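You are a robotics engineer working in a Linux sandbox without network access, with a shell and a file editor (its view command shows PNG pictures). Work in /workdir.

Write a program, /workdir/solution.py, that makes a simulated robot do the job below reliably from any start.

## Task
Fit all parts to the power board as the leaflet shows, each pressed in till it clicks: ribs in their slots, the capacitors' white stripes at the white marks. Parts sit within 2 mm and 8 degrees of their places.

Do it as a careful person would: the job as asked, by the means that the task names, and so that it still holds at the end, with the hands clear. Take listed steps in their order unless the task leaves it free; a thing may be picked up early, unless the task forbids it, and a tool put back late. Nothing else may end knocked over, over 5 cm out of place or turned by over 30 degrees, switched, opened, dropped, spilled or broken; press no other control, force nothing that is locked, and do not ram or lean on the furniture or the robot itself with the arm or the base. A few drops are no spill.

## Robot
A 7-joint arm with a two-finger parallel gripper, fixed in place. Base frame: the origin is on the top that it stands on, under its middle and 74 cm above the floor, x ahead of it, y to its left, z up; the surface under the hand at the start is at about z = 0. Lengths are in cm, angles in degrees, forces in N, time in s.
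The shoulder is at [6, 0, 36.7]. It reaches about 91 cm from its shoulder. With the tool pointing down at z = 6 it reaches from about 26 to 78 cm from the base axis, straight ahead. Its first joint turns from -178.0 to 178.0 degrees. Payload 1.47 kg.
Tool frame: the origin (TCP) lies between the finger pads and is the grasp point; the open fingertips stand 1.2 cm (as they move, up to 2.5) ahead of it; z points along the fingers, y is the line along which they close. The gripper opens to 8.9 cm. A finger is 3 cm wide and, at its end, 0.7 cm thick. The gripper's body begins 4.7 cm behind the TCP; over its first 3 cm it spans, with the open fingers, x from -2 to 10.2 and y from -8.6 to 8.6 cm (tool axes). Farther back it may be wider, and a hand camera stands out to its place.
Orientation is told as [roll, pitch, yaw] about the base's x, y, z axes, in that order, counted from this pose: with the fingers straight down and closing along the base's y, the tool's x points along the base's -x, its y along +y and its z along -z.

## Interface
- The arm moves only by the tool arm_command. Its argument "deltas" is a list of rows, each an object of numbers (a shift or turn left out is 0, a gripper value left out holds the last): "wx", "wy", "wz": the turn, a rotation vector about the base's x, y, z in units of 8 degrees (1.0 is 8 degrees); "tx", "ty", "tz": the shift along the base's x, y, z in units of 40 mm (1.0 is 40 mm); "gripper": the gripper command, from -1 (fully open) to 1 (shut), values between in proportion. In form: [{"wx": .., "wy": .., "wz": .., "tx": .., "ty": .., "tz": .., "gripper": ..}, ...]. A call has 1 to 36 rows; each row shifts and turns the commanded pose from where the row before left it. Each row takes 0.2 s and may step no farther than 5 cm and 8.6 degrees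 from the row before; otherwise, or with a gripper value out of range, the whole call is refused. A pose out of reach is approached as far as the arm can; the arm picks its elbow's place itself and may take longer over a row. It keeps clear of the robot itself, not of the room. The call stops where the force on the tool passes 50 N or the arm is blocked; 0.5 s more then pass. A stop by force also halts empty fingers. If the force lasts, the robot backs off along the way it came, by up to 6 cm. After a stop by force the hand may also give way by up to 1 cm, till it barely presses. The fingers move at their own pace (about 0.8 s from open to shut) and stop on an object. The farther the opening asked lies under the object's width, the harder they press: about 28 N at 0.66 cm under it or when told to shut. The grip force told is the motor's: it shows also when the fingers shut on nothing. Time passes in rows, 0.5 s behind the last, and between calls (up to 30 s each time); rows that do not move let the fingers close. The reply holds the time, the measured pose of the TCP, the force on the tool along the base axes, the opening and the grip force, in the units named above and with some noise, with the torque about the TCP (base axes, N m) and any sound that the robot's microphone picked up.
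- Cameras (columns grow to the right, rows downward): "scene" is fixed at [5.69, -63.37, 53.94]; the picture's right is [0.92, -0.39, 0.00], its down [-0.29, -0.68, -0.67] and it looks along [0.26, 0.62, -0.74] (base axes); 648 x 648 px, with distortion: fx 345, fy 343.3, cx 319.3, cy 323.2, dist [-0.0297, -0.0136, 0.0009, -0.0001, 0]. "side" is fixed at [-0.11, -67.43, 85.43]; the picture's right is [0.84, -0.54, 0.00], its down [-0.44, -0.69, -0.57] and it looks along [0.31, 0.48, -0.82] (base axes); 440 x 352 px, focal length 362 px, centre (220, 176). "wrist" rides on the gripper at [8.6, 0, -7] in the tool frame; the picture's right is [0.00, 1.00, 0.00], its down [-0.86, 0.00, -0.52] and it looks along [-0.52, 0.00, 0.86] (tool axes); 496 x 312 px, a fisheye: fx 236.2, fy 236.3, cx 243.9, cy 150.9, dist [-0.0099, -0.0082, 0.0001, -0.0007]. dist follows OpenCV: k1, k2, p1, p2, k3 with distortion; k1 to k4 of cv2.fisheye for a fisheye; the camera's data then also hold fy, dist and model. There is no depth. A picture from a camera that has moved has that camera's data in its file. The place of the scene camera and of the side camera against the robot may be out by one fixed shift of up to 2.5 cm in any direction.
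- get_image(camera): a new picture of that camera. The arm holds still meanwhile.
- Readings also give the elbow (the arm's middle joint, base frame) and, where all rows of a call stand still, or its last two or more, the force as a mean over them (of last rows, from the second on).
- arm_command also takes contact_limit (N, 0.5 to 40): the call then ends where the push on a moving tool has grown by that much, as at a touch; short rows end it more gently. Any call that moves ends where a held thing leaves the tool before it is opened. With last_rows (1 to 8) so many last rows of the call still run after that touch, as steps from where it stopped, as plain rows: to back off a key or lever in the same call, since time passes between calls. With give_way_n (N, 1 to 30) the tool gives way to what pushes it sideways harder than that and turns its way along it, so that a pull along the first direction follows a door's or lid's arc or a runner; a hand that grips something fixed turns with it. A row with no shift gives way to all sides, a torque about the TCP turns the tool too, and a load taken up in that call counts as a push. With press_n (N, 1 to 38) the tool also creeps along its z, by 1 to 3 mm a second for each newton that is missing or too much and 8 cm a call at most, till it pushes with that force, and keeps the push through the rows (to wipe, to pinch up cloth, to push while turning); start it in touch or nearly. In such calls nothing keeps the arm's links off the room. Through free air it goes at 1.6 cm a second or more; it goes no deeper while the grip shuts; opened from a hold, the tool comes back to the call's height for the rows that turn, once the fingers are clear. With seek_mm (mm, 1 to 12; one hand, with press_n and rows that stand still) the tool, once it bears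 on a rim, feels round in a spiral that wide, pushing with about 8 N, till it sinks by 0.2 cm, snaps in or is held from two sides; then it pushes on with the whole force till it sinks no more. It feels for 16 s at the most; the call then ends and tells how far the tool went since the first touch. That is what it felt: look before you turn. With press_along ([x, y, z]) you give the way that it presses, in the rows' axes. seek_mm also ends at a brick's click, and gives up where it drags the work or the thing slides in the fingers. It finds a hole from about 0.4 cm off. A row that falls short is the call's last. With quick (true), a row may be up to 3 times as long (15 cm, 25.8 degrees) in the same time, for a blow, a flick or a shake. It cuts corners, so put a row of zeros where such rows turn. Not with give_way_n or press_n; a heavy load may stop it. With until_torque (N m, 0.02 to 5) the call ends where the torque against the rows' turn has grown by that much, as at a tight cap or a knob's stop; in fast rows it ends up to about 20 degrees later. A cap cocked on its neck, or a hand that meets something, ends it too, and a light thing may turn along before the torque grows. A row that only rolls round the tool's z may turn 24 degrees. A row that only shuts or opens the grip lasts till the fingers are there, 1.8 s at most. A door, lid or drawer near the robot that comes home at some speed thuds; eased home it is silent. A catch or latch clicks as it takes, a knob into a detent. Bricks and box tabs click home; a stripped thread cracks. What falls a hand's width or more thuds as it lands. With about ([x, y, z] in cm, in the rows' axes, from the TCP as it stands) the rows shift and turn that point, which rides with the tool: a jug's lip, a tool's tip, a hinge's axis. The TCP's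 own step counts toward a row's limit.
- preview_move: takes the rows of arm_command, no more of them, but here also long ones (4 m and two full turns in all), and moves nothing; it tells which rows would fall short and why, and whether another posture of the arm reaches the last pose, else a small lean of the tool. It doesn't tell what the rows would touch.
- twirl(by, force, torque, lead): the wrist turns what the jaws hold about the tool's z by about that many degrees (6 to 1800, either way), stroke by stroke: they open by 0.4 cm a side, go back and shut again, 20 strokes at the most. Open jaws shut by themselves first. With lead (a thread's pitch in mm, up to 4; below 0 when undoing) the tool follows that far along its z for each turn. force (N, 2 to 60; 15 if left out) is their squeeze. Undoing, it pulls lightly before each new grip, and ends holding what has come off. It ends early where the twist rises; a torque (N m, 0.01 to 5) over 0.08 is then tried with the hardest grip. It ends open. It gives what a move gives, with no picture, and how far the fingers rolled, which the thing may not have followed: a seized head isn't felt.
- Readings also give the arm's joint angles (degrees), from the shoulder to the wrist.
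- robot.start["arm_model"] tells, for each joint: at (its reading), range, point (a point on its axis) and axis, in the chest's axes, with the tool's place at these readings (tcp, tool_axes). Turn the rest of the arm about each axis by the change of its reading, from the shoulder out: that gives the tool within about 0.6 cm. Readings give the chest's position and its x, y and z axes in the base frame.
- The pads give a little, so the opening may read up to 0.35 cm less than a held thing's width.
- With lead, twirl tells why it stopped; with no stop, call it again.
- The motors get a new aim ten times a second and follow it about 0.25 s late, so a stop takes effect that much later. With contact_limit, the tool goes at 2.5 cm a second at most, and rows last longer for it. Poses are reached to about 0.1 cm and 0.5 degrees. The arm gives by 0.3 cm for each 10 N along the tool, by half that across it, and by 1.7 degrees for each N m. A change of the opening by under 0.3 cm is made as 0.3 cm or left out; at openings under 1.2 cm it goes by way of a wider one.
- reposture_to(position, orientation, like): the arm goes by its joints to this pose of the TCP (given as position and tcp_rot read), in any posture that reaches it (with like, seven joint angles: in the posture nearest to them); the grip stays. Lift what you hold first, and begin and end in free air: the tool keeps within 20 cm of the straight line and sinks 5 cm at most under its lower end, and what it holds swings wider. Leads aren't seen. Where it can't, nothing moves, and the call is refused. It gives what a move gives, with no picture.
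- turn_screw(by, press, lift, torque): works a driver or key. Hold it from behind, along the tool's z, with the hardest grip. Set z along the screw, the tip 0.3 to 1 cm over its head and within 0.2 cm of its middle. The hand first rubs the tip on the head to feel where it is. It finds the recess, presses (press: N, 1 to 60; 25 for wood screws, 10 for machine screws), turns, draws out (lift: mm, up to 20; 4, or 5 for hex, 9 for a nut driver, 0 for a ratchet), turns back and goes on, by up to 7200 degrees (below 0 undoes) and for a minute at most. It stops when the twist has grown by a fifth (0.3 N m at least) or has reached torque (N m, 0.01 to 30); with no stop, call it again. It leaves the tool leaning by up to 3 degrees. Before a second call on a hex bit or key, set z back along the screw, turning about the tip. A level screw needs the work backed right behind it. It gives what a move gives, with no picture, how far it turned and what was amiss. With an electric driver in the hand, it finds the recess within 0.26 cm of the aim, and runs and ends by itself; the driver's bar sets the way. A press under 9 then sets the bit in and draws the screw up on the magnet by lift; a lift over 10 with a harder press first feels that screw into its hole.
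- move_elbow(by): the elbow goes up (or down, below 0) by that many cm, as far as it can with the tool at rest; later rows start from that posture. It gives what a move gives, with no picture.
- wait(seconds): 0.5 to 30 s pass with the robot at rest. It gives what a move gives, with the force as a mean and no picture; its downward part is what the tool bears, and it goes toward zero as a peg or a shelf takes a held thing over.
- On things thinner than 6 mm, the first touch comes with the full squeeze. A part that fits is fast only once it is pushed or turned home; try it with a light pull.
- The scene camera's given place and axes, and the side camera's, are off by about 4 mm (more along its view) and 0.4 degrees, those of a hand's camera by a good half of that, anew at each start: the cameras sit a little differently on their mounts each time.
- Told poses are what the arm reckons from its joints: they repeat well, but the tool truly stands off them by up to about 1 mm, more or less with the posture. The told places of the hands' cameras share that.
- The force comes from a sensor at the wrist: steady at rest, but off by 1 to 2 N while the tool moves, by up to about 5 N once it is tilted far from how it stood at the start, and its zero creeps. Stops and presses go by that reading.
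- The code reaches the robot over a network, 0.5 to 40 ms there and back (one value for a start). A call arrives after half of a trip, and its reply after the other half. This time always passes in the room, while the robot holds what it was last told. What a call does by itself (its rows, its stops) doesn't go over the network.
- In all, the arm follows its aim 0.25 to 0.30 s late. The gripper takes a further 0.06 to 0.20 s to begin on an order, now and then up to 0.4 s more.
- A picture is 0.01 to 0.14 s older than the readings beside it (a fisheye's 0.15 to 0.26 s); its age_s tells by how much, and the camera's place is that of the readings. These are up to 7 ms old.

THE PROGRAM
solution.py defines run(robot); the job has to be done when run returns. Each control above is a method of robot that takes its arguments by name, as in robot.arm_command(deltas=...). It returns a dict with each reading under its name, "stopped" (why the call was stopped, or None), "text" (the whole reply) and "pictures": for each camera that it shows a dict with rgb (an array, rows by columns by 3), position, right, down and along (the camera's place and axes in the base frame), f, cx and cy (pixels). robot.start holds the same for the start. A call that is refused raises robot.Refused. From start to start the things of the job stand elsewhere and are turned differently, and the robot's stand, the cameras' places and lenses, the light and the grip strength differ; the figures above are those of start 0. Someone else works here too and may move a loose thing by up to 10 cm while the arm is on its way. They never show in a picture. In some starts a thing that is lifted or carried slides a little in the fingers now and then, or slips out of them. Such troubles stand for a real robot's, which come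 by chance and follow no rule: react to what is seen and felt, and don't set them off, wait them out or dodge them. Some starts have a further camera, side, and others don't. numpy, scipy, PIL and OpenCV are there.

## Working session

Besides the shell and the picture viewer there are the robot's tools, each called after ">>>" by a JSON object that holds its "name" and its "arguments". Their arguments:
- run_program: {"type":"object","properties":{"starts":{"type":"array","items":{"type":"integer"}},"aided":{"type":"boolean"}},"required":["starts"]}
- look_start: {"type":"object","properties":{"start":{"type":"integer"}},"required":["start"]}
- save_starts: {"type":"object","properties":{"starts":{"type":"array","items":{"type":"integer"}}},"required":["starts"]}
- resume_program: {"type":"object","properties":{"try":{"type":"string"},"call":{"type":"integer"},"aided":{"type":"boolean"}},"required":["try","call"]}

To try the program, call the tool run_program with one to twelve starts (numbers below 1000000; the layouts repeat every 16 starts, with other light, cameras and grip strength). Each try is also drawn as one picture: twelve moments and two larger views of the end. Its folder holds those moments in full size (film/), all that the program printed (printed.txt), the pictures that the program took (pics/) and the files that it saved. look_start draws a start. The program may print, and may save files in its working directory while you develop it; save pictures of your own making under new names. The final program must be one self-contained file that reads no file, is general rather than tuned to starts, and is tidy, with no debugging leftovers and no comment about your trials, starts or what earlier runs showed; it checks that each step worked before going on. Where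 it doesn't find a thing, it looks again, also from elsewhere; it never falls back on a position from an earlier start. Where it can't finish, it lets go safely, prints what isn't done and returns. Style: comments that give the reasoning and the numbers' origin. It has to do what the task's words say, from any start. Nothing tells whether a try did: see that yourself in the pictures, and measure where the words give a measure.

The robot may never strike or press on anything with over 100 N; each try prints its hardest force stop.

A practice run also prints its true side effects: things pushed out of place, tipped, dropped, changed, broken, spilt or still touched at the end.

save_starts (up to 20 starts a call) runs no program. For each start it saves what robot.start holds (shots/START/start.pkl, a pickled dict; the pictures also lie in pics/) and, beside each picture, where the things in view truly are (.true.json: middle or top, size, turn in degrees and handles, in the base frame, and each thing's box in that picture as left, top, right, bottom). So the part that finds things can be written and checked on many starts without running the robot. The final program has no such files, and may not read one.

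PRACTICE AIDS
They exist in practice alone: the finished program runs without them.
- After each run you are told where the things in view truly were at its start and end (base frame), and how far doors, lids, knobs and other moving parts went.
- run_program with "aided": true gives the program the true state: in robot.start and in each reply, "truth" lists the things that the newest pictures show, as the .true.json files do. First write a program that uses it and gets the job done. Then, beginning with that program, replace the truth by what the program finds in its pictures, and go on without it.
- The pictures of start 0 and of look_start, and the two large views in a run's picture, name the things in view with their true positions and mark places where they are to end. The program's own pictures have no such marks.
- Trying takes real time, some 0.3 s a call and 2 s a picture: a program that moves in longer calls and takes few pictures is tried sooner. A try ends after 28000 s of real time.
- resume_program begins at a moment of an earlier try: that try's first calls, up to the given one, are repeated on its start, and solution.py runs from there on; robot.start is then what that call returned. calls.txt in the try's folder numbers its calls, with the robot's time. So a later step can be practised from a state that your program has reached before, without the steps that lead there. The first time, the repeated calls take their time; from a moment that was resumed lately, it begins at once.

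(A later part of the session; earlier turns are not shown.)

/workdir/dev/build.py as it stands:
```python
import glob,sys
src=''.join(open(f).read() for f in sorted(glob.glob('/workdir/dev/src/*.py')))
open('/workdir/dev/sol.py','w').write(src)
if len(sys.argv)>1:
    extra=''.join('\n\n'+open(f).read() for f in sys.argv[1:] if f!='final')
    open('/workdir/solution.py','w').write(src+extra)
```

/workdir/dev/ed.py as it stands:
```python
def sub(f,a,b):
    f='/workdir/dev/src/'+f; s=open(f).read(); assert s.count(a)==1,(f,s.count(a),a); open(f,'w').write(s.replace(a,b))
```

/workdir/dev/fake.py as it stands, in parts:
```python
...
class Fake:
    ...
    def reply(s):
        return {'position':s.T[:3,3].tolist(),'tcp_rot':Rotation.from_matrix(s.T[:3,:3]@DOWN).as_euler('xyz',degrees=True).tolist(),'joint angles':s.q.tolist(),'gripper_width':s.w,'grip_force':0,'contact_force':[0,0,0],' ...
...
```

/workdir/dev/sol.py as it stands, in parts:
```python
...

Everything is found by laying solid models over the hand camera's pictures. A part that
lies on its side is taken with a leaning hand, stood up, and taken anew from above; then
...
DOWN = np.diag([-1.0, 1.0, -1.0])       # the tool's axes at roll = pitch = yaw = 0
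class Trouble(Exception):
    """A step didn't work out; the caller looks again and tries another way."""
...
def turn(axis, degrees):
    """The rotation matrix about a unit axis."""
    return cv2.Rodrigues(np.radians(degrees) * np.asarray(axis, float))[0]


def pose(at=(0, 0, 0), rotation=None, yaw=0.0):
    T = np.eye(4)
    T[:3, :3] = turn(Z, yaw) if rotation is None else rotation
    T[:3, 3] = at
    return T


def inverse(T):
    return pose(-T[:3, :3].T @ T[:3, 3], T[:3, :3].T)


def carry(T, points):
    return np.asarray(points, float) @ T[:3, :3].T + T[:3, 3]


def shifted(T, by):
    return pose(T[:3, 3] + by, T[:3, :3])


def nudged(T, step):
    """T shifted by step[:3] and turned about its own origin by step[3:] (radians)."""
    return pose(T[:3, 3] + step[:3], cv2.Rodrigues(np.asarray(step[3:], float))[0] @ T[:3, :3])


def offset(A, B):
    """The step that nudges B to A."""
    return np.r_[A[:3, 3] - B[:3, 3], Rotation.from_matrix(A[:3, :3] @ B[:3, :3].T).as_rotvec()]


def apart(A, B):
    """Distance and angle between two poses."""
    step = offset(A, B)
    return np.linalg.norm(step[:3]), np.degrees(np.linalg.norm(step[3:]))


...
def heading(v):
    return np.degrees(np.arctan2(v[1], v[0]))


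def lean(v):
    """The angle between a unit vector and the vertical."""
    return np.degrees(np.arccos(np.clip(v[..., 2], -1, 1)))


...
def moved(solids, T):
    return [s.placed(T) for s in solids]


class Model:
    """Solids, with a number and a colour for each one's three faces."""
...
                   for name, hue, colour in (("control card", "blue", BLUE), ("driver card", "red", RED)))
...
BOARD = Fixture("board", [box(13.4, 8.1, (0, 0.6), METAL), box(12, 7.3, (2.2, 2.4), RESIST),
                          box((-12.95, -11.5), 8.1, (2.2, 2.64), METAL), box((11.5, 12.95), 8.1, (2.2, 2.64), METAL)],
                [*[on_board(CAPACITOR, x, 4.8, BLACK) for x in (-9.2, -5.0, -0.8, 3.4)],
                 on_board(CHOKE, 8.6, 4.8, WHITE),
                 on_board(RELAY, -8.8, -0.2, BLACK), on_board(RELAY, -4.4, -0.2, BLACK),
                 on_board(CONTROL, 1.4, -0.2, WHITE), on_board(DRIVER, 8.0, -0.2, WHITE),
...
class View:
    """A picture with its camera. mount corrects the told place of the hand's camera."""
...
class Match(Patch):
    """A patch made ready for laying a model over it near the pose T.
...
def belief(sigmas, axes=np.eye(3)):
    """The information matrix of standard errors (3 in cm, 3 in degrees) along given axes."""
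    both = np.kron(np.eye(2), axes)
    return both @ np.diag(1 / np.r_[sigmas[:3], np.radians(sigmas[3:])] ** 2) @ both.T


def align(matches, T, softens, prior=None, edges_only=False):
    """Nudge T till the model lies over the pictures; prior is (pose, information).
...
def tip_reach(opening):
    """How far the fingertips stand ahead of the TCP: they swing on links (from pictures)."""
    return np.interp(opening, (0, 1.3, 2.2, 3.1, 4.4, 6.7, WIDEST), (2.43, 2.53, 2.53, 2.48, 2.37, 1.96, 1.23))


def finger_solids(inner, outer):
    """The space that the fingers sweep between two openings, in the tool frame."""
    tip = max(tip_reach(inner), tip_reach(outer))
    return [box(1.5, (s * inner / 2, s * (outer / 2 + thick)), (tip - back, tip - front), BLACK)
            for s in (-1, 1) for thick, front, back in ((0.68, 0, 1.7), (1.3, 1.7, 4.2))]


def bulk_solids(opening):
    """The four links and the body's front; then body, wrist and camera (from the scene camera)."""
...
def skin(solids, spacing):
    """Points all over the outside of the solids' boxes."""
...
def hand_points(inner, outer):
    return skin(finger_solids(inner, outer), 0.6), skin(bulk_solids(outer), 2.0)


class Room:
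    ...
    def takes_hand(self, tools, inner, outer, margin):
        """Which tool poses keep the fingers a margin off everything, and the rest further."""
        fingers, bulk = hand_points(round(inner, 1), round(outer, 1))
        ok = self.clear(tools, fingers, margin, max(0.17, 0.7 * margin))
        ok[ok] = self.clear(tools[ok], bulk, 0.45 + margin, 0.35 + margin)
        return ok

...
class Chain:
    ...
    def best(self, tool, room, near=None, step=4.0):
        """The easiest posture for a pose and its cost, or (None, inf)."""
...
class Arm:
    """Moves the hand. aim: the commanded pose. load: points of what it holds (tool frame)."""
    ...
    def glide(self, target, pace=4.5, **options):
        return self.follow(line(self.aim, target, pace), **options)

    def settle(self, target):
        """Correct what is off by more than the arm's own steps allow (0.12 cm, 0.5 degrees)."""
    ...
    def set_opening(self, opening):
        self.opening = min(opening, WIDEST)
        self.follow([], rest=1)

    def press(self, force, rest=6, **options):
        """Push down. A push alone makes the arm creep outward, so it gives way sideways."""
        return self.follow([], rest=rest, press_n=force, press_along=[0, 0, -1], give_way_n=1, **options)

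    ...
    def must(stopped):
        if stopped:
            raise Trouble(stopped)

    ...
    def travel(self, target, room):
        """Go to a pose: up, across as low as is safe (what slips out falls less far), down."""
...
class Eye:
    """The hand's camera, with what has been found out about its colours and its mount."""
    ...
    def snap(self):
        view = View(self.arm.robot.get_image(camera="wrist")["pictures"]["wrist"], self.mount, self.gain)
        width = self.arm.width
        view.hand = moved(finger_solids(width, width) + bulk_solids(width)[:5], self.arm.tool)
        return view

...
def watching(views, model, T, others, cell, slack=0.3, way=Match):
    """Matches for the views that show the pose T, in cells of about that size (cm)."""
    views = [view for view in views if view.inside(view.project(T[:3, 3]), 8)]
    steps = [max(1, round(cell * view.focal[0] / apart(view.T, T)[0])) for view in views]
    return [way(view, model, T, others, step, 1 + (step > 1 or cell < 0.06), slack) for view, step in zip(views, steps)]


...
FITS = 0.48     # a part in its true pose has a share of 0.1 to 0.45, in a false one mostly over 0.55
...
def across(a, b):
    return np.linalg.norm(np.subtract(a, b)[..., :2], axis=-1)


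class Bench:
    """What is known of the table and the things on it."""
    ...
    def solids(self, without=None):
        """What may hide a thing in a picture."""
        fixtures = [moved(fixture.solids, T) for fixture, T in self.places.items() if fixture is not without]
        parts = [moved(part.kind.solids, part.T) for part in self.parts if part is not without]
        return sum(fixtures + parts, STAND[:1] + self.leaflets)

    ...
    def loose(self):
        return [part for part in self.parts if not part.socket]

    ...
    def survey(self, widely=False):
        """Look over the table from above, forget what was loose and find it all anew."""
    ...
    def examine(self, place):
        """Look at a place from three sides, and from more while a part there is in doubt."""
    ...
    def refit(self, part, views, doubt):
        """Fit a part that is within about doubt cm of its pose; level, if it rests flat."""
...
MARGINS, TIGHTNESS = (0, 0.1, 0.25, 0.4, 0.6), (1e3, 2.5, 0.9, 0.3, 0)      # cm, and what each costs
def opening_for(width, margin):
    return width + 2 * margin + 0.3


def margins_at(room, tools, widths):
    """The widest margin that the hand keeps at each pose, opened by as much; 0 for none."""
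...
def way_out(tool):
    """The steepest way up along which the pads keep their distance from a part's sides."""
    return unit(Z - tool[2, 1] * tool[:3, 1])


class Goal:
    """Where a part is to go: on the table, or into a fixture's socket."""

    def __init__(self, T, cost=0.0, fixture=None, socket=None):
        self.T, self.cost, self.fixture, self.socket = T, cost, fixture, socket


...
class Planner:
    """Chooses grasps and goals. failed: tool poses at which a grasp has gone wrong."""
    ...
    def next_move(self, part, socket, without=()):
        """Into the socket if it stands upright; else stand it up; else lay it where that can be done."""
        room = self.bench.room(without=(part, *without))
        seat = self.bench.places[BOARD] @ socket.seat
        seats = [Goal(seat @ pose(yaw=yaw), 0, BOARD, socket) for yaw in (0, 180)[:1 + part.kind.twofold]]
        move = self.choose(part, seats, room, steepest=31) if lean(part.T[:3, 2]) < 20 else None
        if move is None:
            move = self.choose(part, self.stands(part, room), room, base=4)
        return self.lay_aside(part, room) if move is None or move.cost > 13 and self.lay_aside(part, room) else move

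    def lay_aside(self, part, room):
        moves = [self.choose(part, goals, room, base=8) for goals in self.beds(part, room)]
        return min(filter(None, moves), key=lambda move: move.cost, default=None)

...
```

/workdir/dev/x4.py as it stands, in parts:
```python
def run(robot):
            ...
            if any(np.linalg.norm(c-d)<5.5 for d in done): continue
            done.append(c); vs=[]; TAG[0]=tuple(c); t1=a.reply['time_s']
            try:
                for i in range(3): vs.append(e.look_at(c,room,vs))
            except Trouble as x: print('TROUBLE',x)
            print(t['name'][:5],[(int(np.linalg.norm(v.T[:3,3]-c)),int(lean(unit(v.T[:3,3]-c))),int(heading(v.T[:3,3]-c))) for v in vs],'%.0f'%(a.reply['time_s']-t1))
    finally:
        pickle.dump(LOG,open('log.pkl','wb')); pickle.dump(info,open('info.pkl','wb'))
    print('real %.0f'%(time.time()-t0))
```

```bash
cd /workdir/dev; cat > src/60_hand.py <<'E'


# ------------------------------------------------------------------------- handling

class Changed(Trouble):
    """The things aren't as they were believed to be; the table must be looked over again."""


class Hand:
    """Takes, carries, sets down and presses. hold: the held part's pose in the tool frame."""

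    def __init__(self, bench):
        self.bench, self.arm, self.eye = bench, bench.arm, bench.eye
        self.part = self.hold = self.width = None

    def take(self, move):
        arm, bench, part = self.arm, self.bench, move.part
        tool = part.T @ move.G
        tips = carry(tool, hand_points(2.0, 2.0)[0])[:, 2].min()
        rise = max(3, carry(part.T, part.kind.corners)[..., 2].max() + 1 - tips) * way_out(tool)
        arm.opening = opening_for(move.width, move.margin)
        arm.travel(shifted(tool, rise), bench.room())
        # A last look: it may have been moved meanwhile.
        fit = bench.refit(part, [self.eye.snap()], 0.12)
        if fit.share > FITS + 0.12 or apart(fit.T, part.T)[0] > 0.6:
            raise Changed(f"the {part.kind.name} isn't where it was")
        tool, part.T = shifted(tool, (fit.T - part.T)[:3, 3] * [1, 1, 0]), fit.T
        arm.must(arm.glide(shifted(tool, 0.8 * rise), rest=1))
        part.sure = False
        if arm.glide(tool, pace=0.5, contact_limit=6, rest=1):
            raise Trouble("the fingers met something")
        arm.settle(tool)
        arm.set_opening(0)
        if abs(arm.width - move.width) > 0.3 + 0.03 * move.width:
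            raise Trouble(f"the grip is {arm.width:.2f} wide, not {move.width:.2f}")
        # The pads centre it and square it up; what is off in their plane stays so.
        planned, axis = inverse(move.G), move.G[2, :3] * (part.kind is CAPACITOR)
        off = offset(inverse(arm.tool) @ part.T, planned)
        bench.parts.remove(part)
        self.part, self.width = part, arm.width
        self.set_hold(nudged(planned, off * [1, 0, 1, 0, 1, 0] + np.r_[0, 0, 0, axis * (axis @ off[3:])]))
        if arm.glide(shifted(arm.aim, 2.4 * Z), pace=0.4, contact_limit=14, rest=1):
            raise Trouble("it doesn't come up freely")
        self.check_hold(self.eye.snap())

    def set_hold(self, hold):
        self.hold, self.arm.load = hold, carry(hold, skin(self.part.kind.solids, 0.8))

    def check_hold(self, view):
        """See how the part sits in the fingers: it can shift and tip in the pads' plane."""
        kind, T, axes = self.part.kind, self.arm.tool @ self.hold, self.arm.tool[:3, :3]
        if self.arm.width < 0.5 * self.width:
            raise Changed(f"the {kind.name} has slipped out")
        others, spin = self.bench.solids(), 3 if kind is CAPACITOR else 0.7
        fit = align(watching([view], kind, T, others, 0.05, 0.6), T, (2, 1, 1, 0.5, 0, 0, 0, 0),
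                    (T, belief([0.2, 0.03, 0.2, 0.7, 3, spin], axes)))
        self.set_hold(inverse(self.arm.tool) @ fit.T)
        return fit

    def check_socket(self, view, goal):
        """The goal as this picture shows it, which cancels the arm's own error at this posture."""
        place, at = self.bench.places[goal.fixture], goal.socket.floor[:3, 3]
        near = Model(goal.fixture.frame + [solid for socket in goal.fixture.sockets
                                           if across(socket.floor[:3, 3], at) < 7.5 for solid in socket.solids])
        others = self.bench.solids(without=goal.fixture) + moved(self.part.kind.solids, self.arm.tool @ self.hold)
        match = Match(view, near, place, others, slack=0.5)
        fit = align([match], place, (1, 1, 0.5, 0, 0, 0), (place, belief([0.15, 0.15, 0.03, 0.05, 0.05, 0.3])), True)
        T = fit.T @ inverse(place) @ goal.T
        return pose([*T[:2, 3], goal.T[2, 3]], T[:3, :3]), fit

    def approach(self, goal):
        """Bring the part to just over its goal; gives the goal's pose as seen from there."""
        arm, room = self.arm, self.bench.room()
        rim = goal.socket.kind.depth if goal.socket else 0
        arm.travel(shifted(goal.T, (rim + 1.3) * Z) @ inverse(self.hold), room)
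        for _ in range(3):
            view, before = self.eye.snap(), self.hold
            self.check_hold(view)
            T = self.check_socket(view, goal)[0] if goal.socket else goal.T
            if not room.takes_hand((T @ inverse(self.hold))[None], self.width, self.width + 0.4, 0)[0]:
                raise Trouble("the way it sits in the fingers leaves them no room")
            shift, tip = apart(self.hold, before)
            if shift < 0.25 and tip < 4:
                break
            arm.must(arm.glide(shifted(T, (rim + 1.3) * Z) @ inverse(self.hold), rest=1))
        over = shifted(T, (rim + 0.45) * Z) @ inverse(self.hold)
        arm.must(arm.glide(over, pace=0.5, rest=1))
        arm.settle(over)
        return T

    def height_over(self, T):
        return (self.arm.tool @ self.hold)[2, 3] - T[2, 3]

    def set_down(self, goal):
        """Lower the part on to the table or into a nest till it touches, and let go."""
        arm = self.arm
        for attempt in range(3):
            T = self.approach(goal)
            bias = arm.force[2]
            arm.glide(shifted(T, -0.6 * Z) @ inverse(self.hold), pace=0.15, contact_limit=3)
            rim = goal.socket.kind.depth if goal.socket else 0
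            if goal.socket and self.height_over(T) > rim - 0.4:
                arm.press(bias + 9, seek_mm=3 + attempt)
                arm.press(bias + 1)
            if self.height_over(T) < max(rim - 0.4, 0.45):
                break
            arm.must(arm.glide(shifted(arm.aim, 1.5 * Z), pace=0.5))
        else:
            raise Trouble("it doesn't go down there")
        part = self.part
        part.T, part.sure = T, goal.T[2, 2] > 0.9 and part.kind is not CAPACITOR
        self.let_go()
        self.bench.parts.append(part)

    def let_go(self):
        """Open as far as there is room, and rise."""
        arm = self.arm
        margin = margins_at(self.bench.room(), arm.tool[None], np.round([arm.width], 1))[0]
        arm.set_opening(opening_for(arm.width, margin))
        self.part = arm.load = None
        arm.glide(shifted(arm.aim, 3.5 * way_out(arm.tool)), pace=0.8, rest=1)

    def insert(self, goal):
        """Into the board's socket, and home."""
        arm, part, depth = self.arm, self.part, self.part.kind.depth
        for attempt in range(3):
            T = self.approach(goal)
            bias, firm = arm.force[2], 0.7 * arm.grip       # it slides in the fingers at about the grip's force
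            clicked = self.push(bias + 9)
            if not clicked and self.height_over(T) > depth - 0.15:
                clicked = self.push(bias + 13, seek_mm=3 + attempt)
            clicked = clicked or self.push(bias + firm)
            if not clicked and self.height_over(T) > depth - 0.3:
                clicked = self.push(bias + firm, seek_mm=3 + attempt)
            arm.press(bias + 1)
            if not clicked:
                self.check_hold(self.eye.snap())
            if clicked or self.height_over(T) < max(depth - 0.3, 0.7):
                break
            arm.must(arm.glide(shifted(arm.aim, (depth + 1.3 - self.height_over(T)) * Z), pace=0.5))
        else:
            raise Trouble("it doesn't find its way in")
        part.T, part.socket = self.bench.places[BOARD] @ goal.socket.seat, goal.socket
        self.let_go()
        self.bench.parts.append(part)
        return clicked or self.press_home(part)

    def push(self, force, **options):
        self.arm.press(force, **options)
        return "snap" in self.arm.heard or "click" in self.arm.heard

    def press_home(self, part):
        """Press on its top with the shut fingertips; a card's edge must lie across their seam."""
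        arm, room = self.arm, self.bench.room(without=[part])
        top = carry(part.T, part.kind.half[2] * Z)
        yaws = (90, 270, 60, 120, 240, 300) if part.kind in (CONTROL, DRIVER) else range(0, 360, 30)
        tools = np.array([pose(top + tip_reach(0) * Z, part.T[:3, :3] @ turn(Z, yaw) @ DOWN) for yaw in yaws])
        costs = np.interp(margins_at(room, tools, np.zeros(len(tools))), MARGINS, TIGHTNESS)
        costs += [arm.chain.best(tool, room, arm.joints)[1] for tool in tools]
        tool = tools[costs.argmin()]
        arm.set_opening(0)
        arm.travel(shifted(tool, 1.6 * Z), self.bench.room())
        arm.settle(shifted(tool, 1.6 * Z))
        bias = arm.force[2]
        clicked = any(self.push(bias + force) for force in (12, 24, 32, 38))
        arm.press(bias + 1)
        height = arm.tool[2, 3] - tool[2, 3]
        arm.glide(shifted(arm.aim, 3 * Z), pace=0.8, rest=1)
        return clicked or height < 0.2
E
cat > src/70_job.py <<'E'


# ------------------------------------------------------------------------------ job

class Job:
    def __init__(self, robot):
        self.arm = Arm(robot)
        self.bench = Bench(self.arm, Eye(self.arm))
        self.planner, self.hand = Planner(self.bench), Hand(self.bench)

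    def choose(self, socket):
        """The best move towards filling a socket. It looks on while what it knows is awkward."""
        bench, kind = self.bench, socket.kind
        while True:
            parts = [part for part in bench.loose() if part.kind is kind]
            moves = list(filter(None, (self.planner.next_move(part, socket) for part in parts)))
            move = min(moves, key=lambda m: m.cost + 2 * (not m.part.sure), default=None)
            blobs = [blob for blob in bench.blobs if blob.hue == kind.hue
                     and all(across(blob.place, place) > 3 for place in bench.examined)]
            if move and not move.part.sure and all(across(move.part.T[:3, 3], p) > 1 for p in bench.examined[-1:]):
                bench.examine(move.part.T[:3, 3])
            elif move:
                return move
            elif blobs:
                centre = bench.places[BOARD][:3, 3]
                bench.examine(max(blobs, key=lambda b: b.strength - across(b.place, centre) / 100).place)
            elif parts:
                return self.make_room(parts, socket)
            else:
                raise Changed(f"no {kind.name} is to be seen")

    def make_room(self, parts, socket):
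        """A move that takes a neighbour out of the way of one of these parts."""
        bench = self.bench
        for part in parts:
            place = part.T[:3, 3]
            move = self.planner.next_move(part, socket, [b for b in bench.blobs if across(b.place, place) < 6])
            if move:
                return move
            for other in sorted(bench.loose(), key=lambda other: across(other.T[:3, 3], place))[1:]:
                if across(other.T[:3, 3], place) < 9 and self.planner.next_move(part, socket, [other]):
                    move = self.planner.lay_aside(other, bench.room(without=[other]))
                    if move:
                        return move
        raise Trouble(f"the fingers can't get at the {socket.kind.name}")

    def fill(self, socket):
        """Move after move till the socket holds its part."""
        bench, hand = self.bench, self.hand
        for _ in range(12):
            move = None
            try:
                move = self.choose(socket)
                hand.take(move)
                if move.goal.socket is socket and move.cost < 100 and move.goal.final:
                    if hand.insert(move.goal):
                        return True
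                    raise Trouble("it didn't click")
                hand.set_down(move.goal)
                bench.examined.append(np.full(3, 1e3))
            except Trouble as trouble:
                print(f"{socket.kind.name}: {trouble}")
                if move:
                    self.planner.failed.append(move.part.T @ move.G)
                self.recover(isinstance(trouble, Changed))
        return False

    def recover(self, changed):
        hand, arm = self.hand, self.arm
        hand.let_go()
        self.bench.survey(widely=True)

    def run(self):
        self.bench.survey()
        for socket in BOARD.sockets:
            if not self.fill(socket):
                print("Not done:", socket.kind.name)
                break
        self.arm.glide(shifted(self.arm.aim, 10 * Z))
E
python3 - <<'E'
from ed import sub
sub('55_plan.py','''    """Where a part is to go: on the table, or into a fixture's socket."""

    def __init__(self, T, cost=0.0, fixture=None, socket=None):
        self.T, self.cost, self.fixture, self.socket = T, cost, fixture, socket
''','''    """Where a part is to go: on the table or into a fixture's socket. final: to be pressed home."""

    def __init__(self, T, cost=0.0, fixture=None, socket=None, final=False):
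        self.T, self.cost, self.fixture, self.socket, self.final = T, cost, fixture, socket, final
''')
sub('55_plan.py','0, BOARD, socket) for yaw','0, BOARD, socket, True) for yaw')
sub('30_arm.py','press_n=force,','press_n=float(np.clip(force, 1, 38)),')
sub('70_job.py','move.goal.socket is socket and move.cost < 100 and move.goal.final','move.goal.final')
E
cat > xlog.py <<'E'
import pickle, time, traceback, sys
np.set_printoptions(suppress=True,precision=2,linewidth=200)
LOG=[]; ST={'reply':{},'job':None,'truth':[],'t0':time.time()}
def desc(T): return '%s%s'%(np.round(T[:3,3],2),np.round(Rotation.from_matrix(T[:3,:3]).as_euler('xyz',degrees=True),1))
def say(*a): print('%4.0f'%ST['reply'].get('time_s',0),*a,flush=True)
_note=Arm.note
def note(self,reply): ST['reply']={k:v for k,v in reply.items() if k not in('pictures','truth')}; _note(self,reply)
Arm.note=note
def state():
    j=ST['job']; b=j.bench; h=j.hand
    return dict(places={f.name:T for f,T in b.places.items()},parts=[(p.kind.name,p.T,p.sure,p.socket and BOARD.sockets.index(p.socket)) for p in b.parts],
      blobs=[(x.hue,x.place,x.strength,x.real) for x in b.blobs],held=h.part and h.part.kind.name,hold=h.hold,mount=b.eye.mount,gain=b.eye.gain,leaflets=[s.T for s in b.leaflets],wall=b.wall and b.wall[0].T,tool=j.arm.tool,joints=j.arm.joints)
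def _logged(self):
    o=self.arm.robot.get_image(camera="wrist"); p=o["pictures"]["wrist"]; ST['truth']=o.get('truth',[])
    names=[f.name for f in traceback.extract_stack()[-6:-1]]
    q=dict(p); q['rgb']=cv2.imencode('.png',p['rgb'])[1]
    LOG.append(('/'.join(names),q,ST['reply'],ST['truth'],state()))
    view=View(p,self.mount,self.gain); w=self.arm.width
    view.hand=moved(finger_solids(w,w)+bulk_solids(w)[:5],self.arm.tool); view.n=len(LOG)-1
    return view
Eye.snap=_logged
def terr(kind,T,axes=np.eye(3)):
    c=[t for t in ST['truth'] if t['name']==kind.name]
    if not c: return ''
    tr=min(c,key=lambda t:np.linalg.norm(T[:3,3]-t['centre'])); mid=carry(T,(0,.1*(kind.rib is not None),0))
    ya=(heading(T[:3,0])-tr['yaw']+180)%360-180
    if kind.twofold: ya=(ya+90)%180-90
    return 'ERR%s tilt %.0f/%d yaw %.0f'%((mid-tr['centre'])@axes,lean(T[:3,2]),tr['tilt'],ya)
def wrap(cls,name,before=None,after=None):
    f=getattr(cls,name)
    def g(self,*a,**k):
        s=before(self,*a,**k) if before else None
        r=f(self,*a,**k)
        if after: after(self,r,s,*a,**k)
        return r
    setattr(cls,name,g)
def dm(m):
    t0,t1=m.part.T@m.G,m.goal.T@m.G
    return '%s at %s cost %.1f w %.1f mg %.2f lean %.0f->%.0f %s %s'%(m.part.kind.name,m.part.T[:3,3].round(0),m.cost,m.width,m.margin,lean(-t0[:3,2]),lean(-t1[:3,2]),m.goal.fixture.name[-10:] if m.goal.fixture else 'table','FINAL' if m.goal.final else 'up' if m.goal.T[2,2]>.9 else 'lying')
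wrap(Hand,'take',lambda s,m:say('TAKE',dm(m)),lambda s,r,b,m:say('  took w %.2f grip %.0f'%(s.arm.width,s.arm.grip)))
wrap(Bench,'refit',None,lambda s,r,b,p,v,d:len(v)==1 and say('  hover #%d sh %.2f e %.2f moved %s'%(v[0].n,r.share,r.edges,r.T[:3,3]-p.T[:3,3]),terr(p.kind,r.T)))
wrap(Hand,'check_hold',lambda s,v:s.hold,lambda s,r,b,v:say('  hold #%d sh %.2f e %.2f d %s'%(v.n,r.share,r.edges,(offset(s.hold,b)*[1,1,1,57,57,57])[[0,2,4,5]]),terr(s.part.kind,s.arm.tool@s.hold)))
def _cs(s,r,b,v,g): ST['T']=r[0]; say('  socket d %s e %.2f'%(r[0][:2,3]-g.T[:2,3],r[1].edges))
wrap(Hand,'check_socket',None,_cs)
def _pr(s,r,b,force,**k):
    h=ST['job'].hand; T=ST.get('T')
    if force>3 or s.heard or r: say('  press %.0f%s'%(force,' seek' if k else ''),'f',s.force.round(0),'off',(s.tool@h.hold)[:3,3]-T[:3,3] if h.part else s.tool[:3,3],s.heard,r or '',[l for l in ST['reply']['text'].splitlines() if 'seek' in l.lower() or 'felt' in l or 'sank' in l][:1] if k else '')
wrap(Arm,'press',None,_pr)
wrap(Hand,'let_go',lambda s:s.part and say('  let go at',(s.arm.tool@s.hold)[:3,3],'f',s.arm.force.round(0)))
def _ex(s,r,b,place):
    say('EXAMINE',np.round(place),'#%d-%d'%(b,len(LOG)-1),' | '.join('%s%s %s'%(p.kind.name[:5],'' if p.sure else '?',terr(p.kind,p.T)) for p in s.loose() if across(p.T[:3,3],place)<3),[(x.hue[:3],round(float(x.strength),2)) for x in s.blobs if x.real and across(x.place,place)<8])
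wrap(Bench,'examine',lambda s,p:len(LOG),_ex)
wrap(Bench,'survey',None,lambda s,r,b,**k:say('SURVEY #%d'%len(LOG),'mount',desc(s.eye.mount),[desc(T) for T in s.places.values()],[p.kind.name[:3]+'?'*(not p.sure) for p in s.loose()],'real %.0f'%(time.time()-ST['t0'])))
def run(robot):
    ST['job']=j=Job(robot); ST['t0']=time.time()
    try: j.run()
    except BaseException: print(traceback.format_exc()[-1500:])
    finally:
        say('END fitted',sum(bool(p.socket) for p in j.bench.parts),'real %.0f'%(time.time()-ST['t0']))
        pickle.dump(LOG,open('log.pkl','wb')); pickle.dump((j.bench.bare,j.bench.table),open('table.pkl','wb'))
E
python3 build.py xlog.py; python3 -c "
import sys; sys.path.insert(0,'/workdir'); import solution"; python3 -m pyflakes sol.py 2>/dev/null | head
```

```text
(no output)
```

```bash
cd /workdir; wc -l dev/src/*.py dev/xlog.py
```

```text
    84 dev/src/00_head.py
   220 dev/src/10_models.py
   320 dev/src/20_vision.py
   323 dev/src/30_arm.py
    91 dev/src/35_eye.py
   141 dev/src/40_find.py
   151 dev/src/45_parts.py
   224 dev/src/50_bench.py
   179 dev/src/55_plan.py
   169 dev/src/60_hand.py
    79 dev/src/70_job.py
    60 dev/xlog.py
  2041 total
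```

```bash
cd /workdir/dev; cat src/00_head.py src/10_models.py
```

```text
"""Fit the fifteen parts to the power board, in the leaflet's order.

Everything is found by laying solid models over the hand camera's pictures. A part that
lies on its side is taken with a leaning hand, stood up, and taken anew from above; then
it is set into its socket by sight and touch and pressed till it clicks.
Lengths are in cm, angles in degrees, forces in N. A pose is a 4 x 4 matrix.
"""
import functools
import itertools

import cv2
import numpy as np
from scipy import ndimage
from scipy.spatial.transform import Rotation

X, Y, Z = np.eye(3)
DOWN = np.diag([-1.0, 1.0, -1.0])       # the tool's axes at roll = pitch = yaw = 0


class Trouble(Exception):
    """A step didn't work out; the caller looks again and tries another way."""


# ---------------------------------------------------------------------------- poses

def turn(axis, degrees):
    """The rotation matrix about a unit axis."""
    return cv2.Rodrigues(np.radians(degrees) * np.asarray(axis, float))[0]


def pose(at=(0, 0, 0), rotation=None, yaw=0.0):
    T = np.eye(4)
    T[:3, :3] = turn(Z, yaw) if rotation is None else rotation
    T[:3, 3] = at
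    return T


def inverse(T):
    return pose(-T[:3, :3].T @ T[:3, 3], T[:3, :3].T)


def carry(T, points):
    return np.asarray(points, float) @ T[:3, :3].T + T[:3, 3]


def shifted(T, by):
    return pose(T[:3, 3] + by, T[:3, :3])


def nudged(T, step):
    """T shifted by step[:3] and turned about its own origin by step[3:] (radians)."""
    return pose(T[:3, 3] + step[:3], cv2.Rodrigues(np.asarray(step[3:], float))[0] @ T[:3, :3])


def offset(A, B):
    """The step that nudges B to A."""
    return np.r_[A[:3, 3] - B[:3, 3], Rotation.from_matrix(A[:3, :3] @ B[:3, :3].T).as_rotvec()]


def apart(A, B):
    """Distance and angle between two poses."""
    step = offset(A, B)
    return np.linalg.norm(step[:3]), np.degrees(np.linalg.norm(step[3:]))


def unit(v):
    return v / np.maximum(np.linalg.norm(v, axis=-1, keepdims=True), 1e-9)


def heading(v):
    return np.degrees(np.arctan2(v[1], v[0]))


def lean(v):
    """The angle between a unit vector and the vertical."""
    return np.degrees(np.arccos(np.clip(v[..., 2], -1, 1)))


def levelled(T):
    return pose(T[:3, 3] * [1, 1, 0], yaw=heading(T[:3, 0]))


CORNERS = np.array(list(itertools.product((-1.0, 1.0), repeat=3)))
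QUARTER_TURNS = np.round(Rotation.create_group("O").as_matrix())    # the 24 of a cube


# --------------------------------------------------------------------------- models
# The sizes were measured in close pictures of the things. Colours are as the camera
# shows them on a face turned to the light, in a picture where the table reads TABLE.

TABLE = np.array([120.0, 134.0, 152.0])
BLACK, WHITE, METAL = (50, 50, 54), (225, 225, 222), (175, 178, 184)
GREY, NEST, RESIST, COPPER = (150, 153, 168), (122, 124, 138), (45, 100, 65), (180, 110, 50)
BLUE, GREEN, RED = (45, 70, 170), (70, 170, 85), (175, 48, 52)
ORANGE, YELLOW = (225, 115, 42), (215, 190, 45)


class Solid:
    """A box or, with a bore, a tube round its own z (a cylinder if the bore is 0)."""

    def __init__(self, T, half, colour, bore=None):
        self.T, self.half, self.colour, self.bore = T, np.array(half, float), colour, bore
        self.turned = not np.allclose(T[:3, :3], np.eye(3))

    def placed(self, T):
        return Solid(T @ self.T, self.half, self.colour, self.bore)

    def hit(self, origin, rays):
        """For rays (3 x ...) from an origin: how far each goes, and which face it meets."""
        o = [origin[k] - self.T[k, 3] for k in range(3)]
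        if self.turned:
            R = self.T[:3, :3].astype(np.float32)
            o = [sum(R[j, k] * o[j] for j in range(3)) for k in range(3)]
            rays = np.tensordot(R.T, rays, 1)
        o = [np.float32(v) for v in o]
        half = self.half.astype(np.float32)
        near, far = [], []
        for k in (range(3) if self.bore is None else (2,)):
            per = 1 / (rays[k] + np.float32(1e-12))
            mid, span = -o[k] * per, half[k] * np.abs(per)
            near.append(mid - span)
            far.append(mid + span)
        if self.bore is None:
            t = np.maximum(np.maximum(near[0], near[1]), near[2])
            met = t < np.minimum(np.minimum(far[0], far[1]), far[2])
            face = np.where(t == near[2], 2, t == near[1])
        else:
            flat = rays[0] ** 2 + rays[1] ** 2 + np.float32(1e-12)
            mid = -(o[0] * rays[0] + o[1] * rays[1]) / flat
            miss = (o[0] * rays[1] - o[1] * rays[0]) ** 2 / flat     # squared, from the axis
            if np.all(flat < 1e-9):
                mid, miss = near[0], o[0] ** 2 + o[1] ** 2
            outer = np.sqrt(np.maximum(half[0] ** 2 - miss, 0) / flat)
            inner = np.sqrt(np.maximum(np.float32(self.bore) ** 2 - miss, 0) / flat)
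            t = np.maximum(near[0], mid - outer)
            in_bore = np.abs(t - mid) < inner
            face = np.where(in_bore, 1, 2 * (t == near[0]))
            t = np.where(in_bore, mid + inner, t)
            met = t < np.minimum(far[0], mid + outer)
        return np.where(met & (t > 0), t, np.float32(np.inf)), face


def box(x, y, z, colour):
    """A box; each extent is a pair (from, to) or half a width about 0."""
    low, high = np.array([(-e, e) if np.isscalar(e) else e for e in (x, y, z)], float).T
    return Solid(pose((low + high) / 2), np.abs(high - low) / 2, colour)


def tube(x, y, z, radius, colour, bore=0.0):
    return Solid(pose((x, y, (z[0] + z[1]) / 2)), (radius, radius, (z[1] - z[0]) / 2), colour, bore)


def moved(solids, T):
    return [s.placed(T) for s in solids]


class Model:
    """Solids, with a number and a colour for each one's three faces."""

    def __init__(self, solids):
        self.solids = solids
        self.corners = np.array([carry(s.T, CORNERS * s.half) for s in solids])
        self.faces = np.arange(3 * len(solids)).reshape(-1, 3)
        self.colours = np.repeat([s.colour for s in solids], 3, axis=0).astype(np.float32)


BANDS = 4       # a lying capacitor's side has so many shades, from its flank to its crest


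class Kind(Model):
    """A kind of part. Its origin is the middle of its body, z is up and a rib is at +y.

    half: half its size. hue: the colour that gives it away. foot: half the size of what goes
    into a socket, and how deep it goes. rib: the rib's x. twofold: it fits either way round.
    """

    def __init__(self, name, half, hue, solids, foot, rib=None, twofold=False):
        super().__init__(solids)
        self.name, self.half, self.hue = name, np.array(half, float), hue
        self.foot, self.depth, self.rib, self.twofold = foot[:2], foot[2], rib, twofold
        # On so small a thing, faces of one colour that look the same way are equally bright.
        sorts = [(solid.colour, solid.bore is None) for solid in solids]
        self.faces = self.faces[[sorts.index(sort) for sort in sorts]]
        self.colours = np.vstack([self.colours, [self.colours[0]] * BANDS])


def capacitor_solids(foot=-2.1, top=2.5, radius=1.5, lid=1.17, stripe=0.48, proud=1.54, tab=0.9):
    return [tube(0, 0, (foot, top - 0.08), radius, BLUE),
            tube(0, 0, (foot, top - 0.01), radius - 0.08, BLUE),
            tube(0, 0, (top - 0.1, top), lid, METAL),
            box(stripe, (-proud, -1.3), (foot + 0.15, top - 0.1), WHITE),
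            box(0.4, (-1.45, -tab), (top - 0.1, top + 0.02), WHITE),
            box(0.09, (0.42, 0.58), (-2.5, foot), METAL),
            box(0.09, (-0.58, -0.42), (-2.5, foot), METAL)]


def choke_solids():
    ring = [tube(0, 0, (-0.4, 0.4), 1.78, COPPER, bore=0.76), tube(0, 0, (-0.72, 0.72), 1.53, COPPER, bore=0.82)]
    pins = [box((x - 0.08, x + 0.08), (y - 0.08, y + 0.08), (-2.4, -2.0), METAL)
            for x in (-1.33, 1.33) for y in (-0.41, 0.41)]
    return [box(1.9, 1.0, (-2.0, -1.13), BLACK), *moved(ring, pose((0, 0, 0.61), turn(X, 90))), *pins]


def relay_solids():
    blades = [box((x - 0.31, x + 0.31), (y - 0.05, y + 0.05), (-1.93, -1.0), METAL)
              for x in (-0.81, 0.81) for y in (-0.6, 0.6)]
    return [box(1.4, 1.2, (-1.02, 1.89), BLACK), box(0.17, (1.1, 1.43), (-0.99, 1.81), WHITE), *blades]


def card_solids(colour):
    """The card, its plug, the chip on its front and the rib on the plug's back."""
    return [box(2.6, 0.1, (-1.1, 2.3), colour), box(2.2, 0.35, (-2.3, -1.1), BLACK),
            box(0.95, (-0.4, 0), (-0.47, 0.73), BLACK), box((-1.35, -1.05), (0.35, 0.55), (-2.3, -1.15), GREY)]


def fuse_solids(colour):
    return [box(1.45, 0.4, (-0.35, 1.7), colour),
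            *[box((x - 0.4, x + 0.4), 0.04, (-1.7, -0.35), METAL) for x in (-0.8, 0.8)]]


def terminal_solids(ways, rib=0.16, proud=0.85, rib_top=1.25, screw=0.3, hole=0.0):
    """A terminal block has a screw on top and a wire hole in front for each way, 1.1 apart."""
    solids = [box(0.55 * ways, 0.65, 1.5, GREEN), box(rib, (0.65, proud), (-1.5, rib_top), GREEN)]
    for x in 1.1 * (np.arange(ways) - (ways - 1) / 2):
        solids += [tube(x, 0, (1.4, 1.52), screw, (85, 90, 92)),
                   box((x - 0.28, x + 0.28), (-0.66, -0.6), (hole - 0.3, hole + 0.3), BLACK)]
    return solids


CAPACITOR = Kind("capacitor", (1.5, 1.5, 2.5), "blue", capacitor_solids(), (1.5, 1.5, 1.33))
CHOKE = Kind("ring choke", (1.9, 1.0, 2.4), "copper", choke_solids(), (1.9, 1.0, 1.07),
             twofold=True)
RELAY = Kind("relay", (1.4, 1.2, 1.9), "black", relay_solids(), (1.4, 1.2, 1.65), rib=0.0)
CONTROL, DRIVER = (Kind(name, (2.6, 0.35, 2.3), hue, card_solids(colour), (2.2, 0.35, 0.9), rib=-1.2)
                   for name, hue, colour in (("control card", "blue", BLUE), ("driver card", "red", RED)))
FUSE_20, FUSE_40 = (Kind(name, (1.45, 0.4, 1.7), hue, fuse_solids(colour), (1.45, 0.4, 1.86), twofold=True)
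                    for name, hue, colour in (("yellow fuse", "yellow", YELLOW), ("orange fuse", "copper", ORANGE)))
SHORT, LONG = (Kind(name, (0.55 * ways, 0.65, 1.5), "green", terminal_solids(ways),
                    (0.55 * ways, 0.65, 1.08), rib=0.0)
               for name, ways in (("short terminal block", 2), ("long terminal block", 3)))
KINDS = (CAPACITOR, CHOKE, RELAY, CONTROL, DRIVER, FUSE_20, FUSE_40, SHORT, LONG)
HUES = sorted({kind.hue for kind in KINDS})


class Socket:
    """A socket of the board or a nest of a kitting block; floor is its pose in their frame.

    Its walls are 0.2 thick and leave 0.08 of play each side.
    """

    def __init__(self, kind, floor, colour, fitted=True):
        self.kind, self.floor = kind, floor
        self.seat = floor @ pose((0, 0, kind.half[2]))      # the pose of a part that is home
        (a, b), z = np.add(kind.foot, 0.08), (0, kind.depth)
        if kind is CAPACITOR:
            solids = [tube(0, 0, z, a + 0.27, colour, bore=a - 0.02)]
            hull, shade = tube(0, 0, z, a + 0.27, colour), tube(0, 0, (0, 0.02), a, colour)
            marks = [box(0.48, (-1.87, -1.61), (0, z[1] + 0.02), WHITE), box(0.5, (-2.46, -1.94), 0.01, WHITE)]
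        else:
            backs = [a] if kind.rib is None else [(-a, kind.rib - 0.21), (kind.rib + 0.21, a)]
            solids = [box((s * a, s * (a + 0.2)), b + 0.2, z, colour) for s in (-1, 1)]
            solids += [box(a, (-b - 0.2, -b), z, colour)] + [box(x, (b, b + 0.2), z, colour) for x in backs]
            hull, shade = box(a + 0.2, b + 0.2, z, colour), box(a, b, 0.02, colour)
            marks = [box(a, b, 0.02, BLACK)]
            marks += [box((x - 0.25, x + 0.25), 0.1, 0.05, METAL) for x in (-0.46 * a, 0.46 * a)]
        self.solids = moved(solids + (marks if fitted else [shade]), floor)
        self.hull = hull.placed(floor)


class Fixture(Model):
    """The board or a kitting block. Its origin is on the table, under its middle."""

    def __init__(self, name, frame, sockets):
        super().__init__(frame + [solid for socket in sockets for solid in socket.solids])
        self.name, self.frame, self.sockets = name, frame, sockets
        self.hull = frame + [socket.hull for socket in sockets]


def on_board(kind, x, y, colour):
    return Socket(kind, pose((x, y, 2.4)), colour)


def on_block(kind, x, y, yaw=0):
    return Socket(kind, pose((x, y, 0.9), yaw=yaw), NEST, fitted=False)


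# The board as the leaflet draws it, capacitors at the back, its sockets in the leaflet's order.
BOARD = Fixture("board", [box(13.4, 8.1, (0, 0.6), METAL), box(12, 7.3, (2.2, 2.4), RESIST),
                          box((-12.95, -11.5), 8.1, (2.2, 2.64), METAL), box((11.5, 12.95), 8.1, (2.2, 2.64), METAL)],
                [*[on_board(CAPACITOR, x, 4.8, BLACK) for x in (-9.2, -5.0, -0.8, 3.4)],
                 on_board(CHOKE, 8.6, 4.8, WHITE),
                 on_board(RELAY, -8.8, -0.2, BLACK), on_board(RELAY, -4.4, -0.2, BLACK),
                 on_board(CONTROL, 1.4, -0.2, WHITE), on_board(DRIVER, 8.0, -0.2, WHITE),
                 on_board(FUSE_20, -4.4, -3.2, BLACK), on_board(FUSE_40, -9.2, -3.2, BLACK),
                 on_board(FUSE_40, -9.2, -5.9, BLACK), on_board(FUSE_40, -4.4, -5.9, BLACK),
                 on_board(SHORT, 2.2, -4.4, GREEN), on_board(LONG, 8.0, -4.4, GREEN)])
PLATE = box(6.6, 9.2, (0, 0.9), GREY)
RING_BLOCK = Fixture("block with the ring nests", [PLATE],
                     [*[on_block(CAPACITOR, x, y) for x, y in ((-4.2, 6.2), (0, 6.2), (4.2, 6.2), (-4.2, 0))],
                      on_block(CHOKE, 2.15, 0), on_block(RELAY, -2.95, -5.95), on_block(RELAY, 2.95, -5.95, 90)])
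CARD_BLOCK = Fixture("block with the cards", [PLATE],
                     [on_block(DRIVER, -3.2, 6.2), on_block(CONTROL, 3.2, 6.2), on_block(FUSE_20, 3.2, 1.9),
                      *[on_block(FUSE_40, x, y) for x, y in ((-3.2, 1.9), (-3.2, -2.2), (3.2, -2.2))],
                      on_block(LONG, -3.2, -6.4), on_block(SHORT, 3.2, -6.4)])
```

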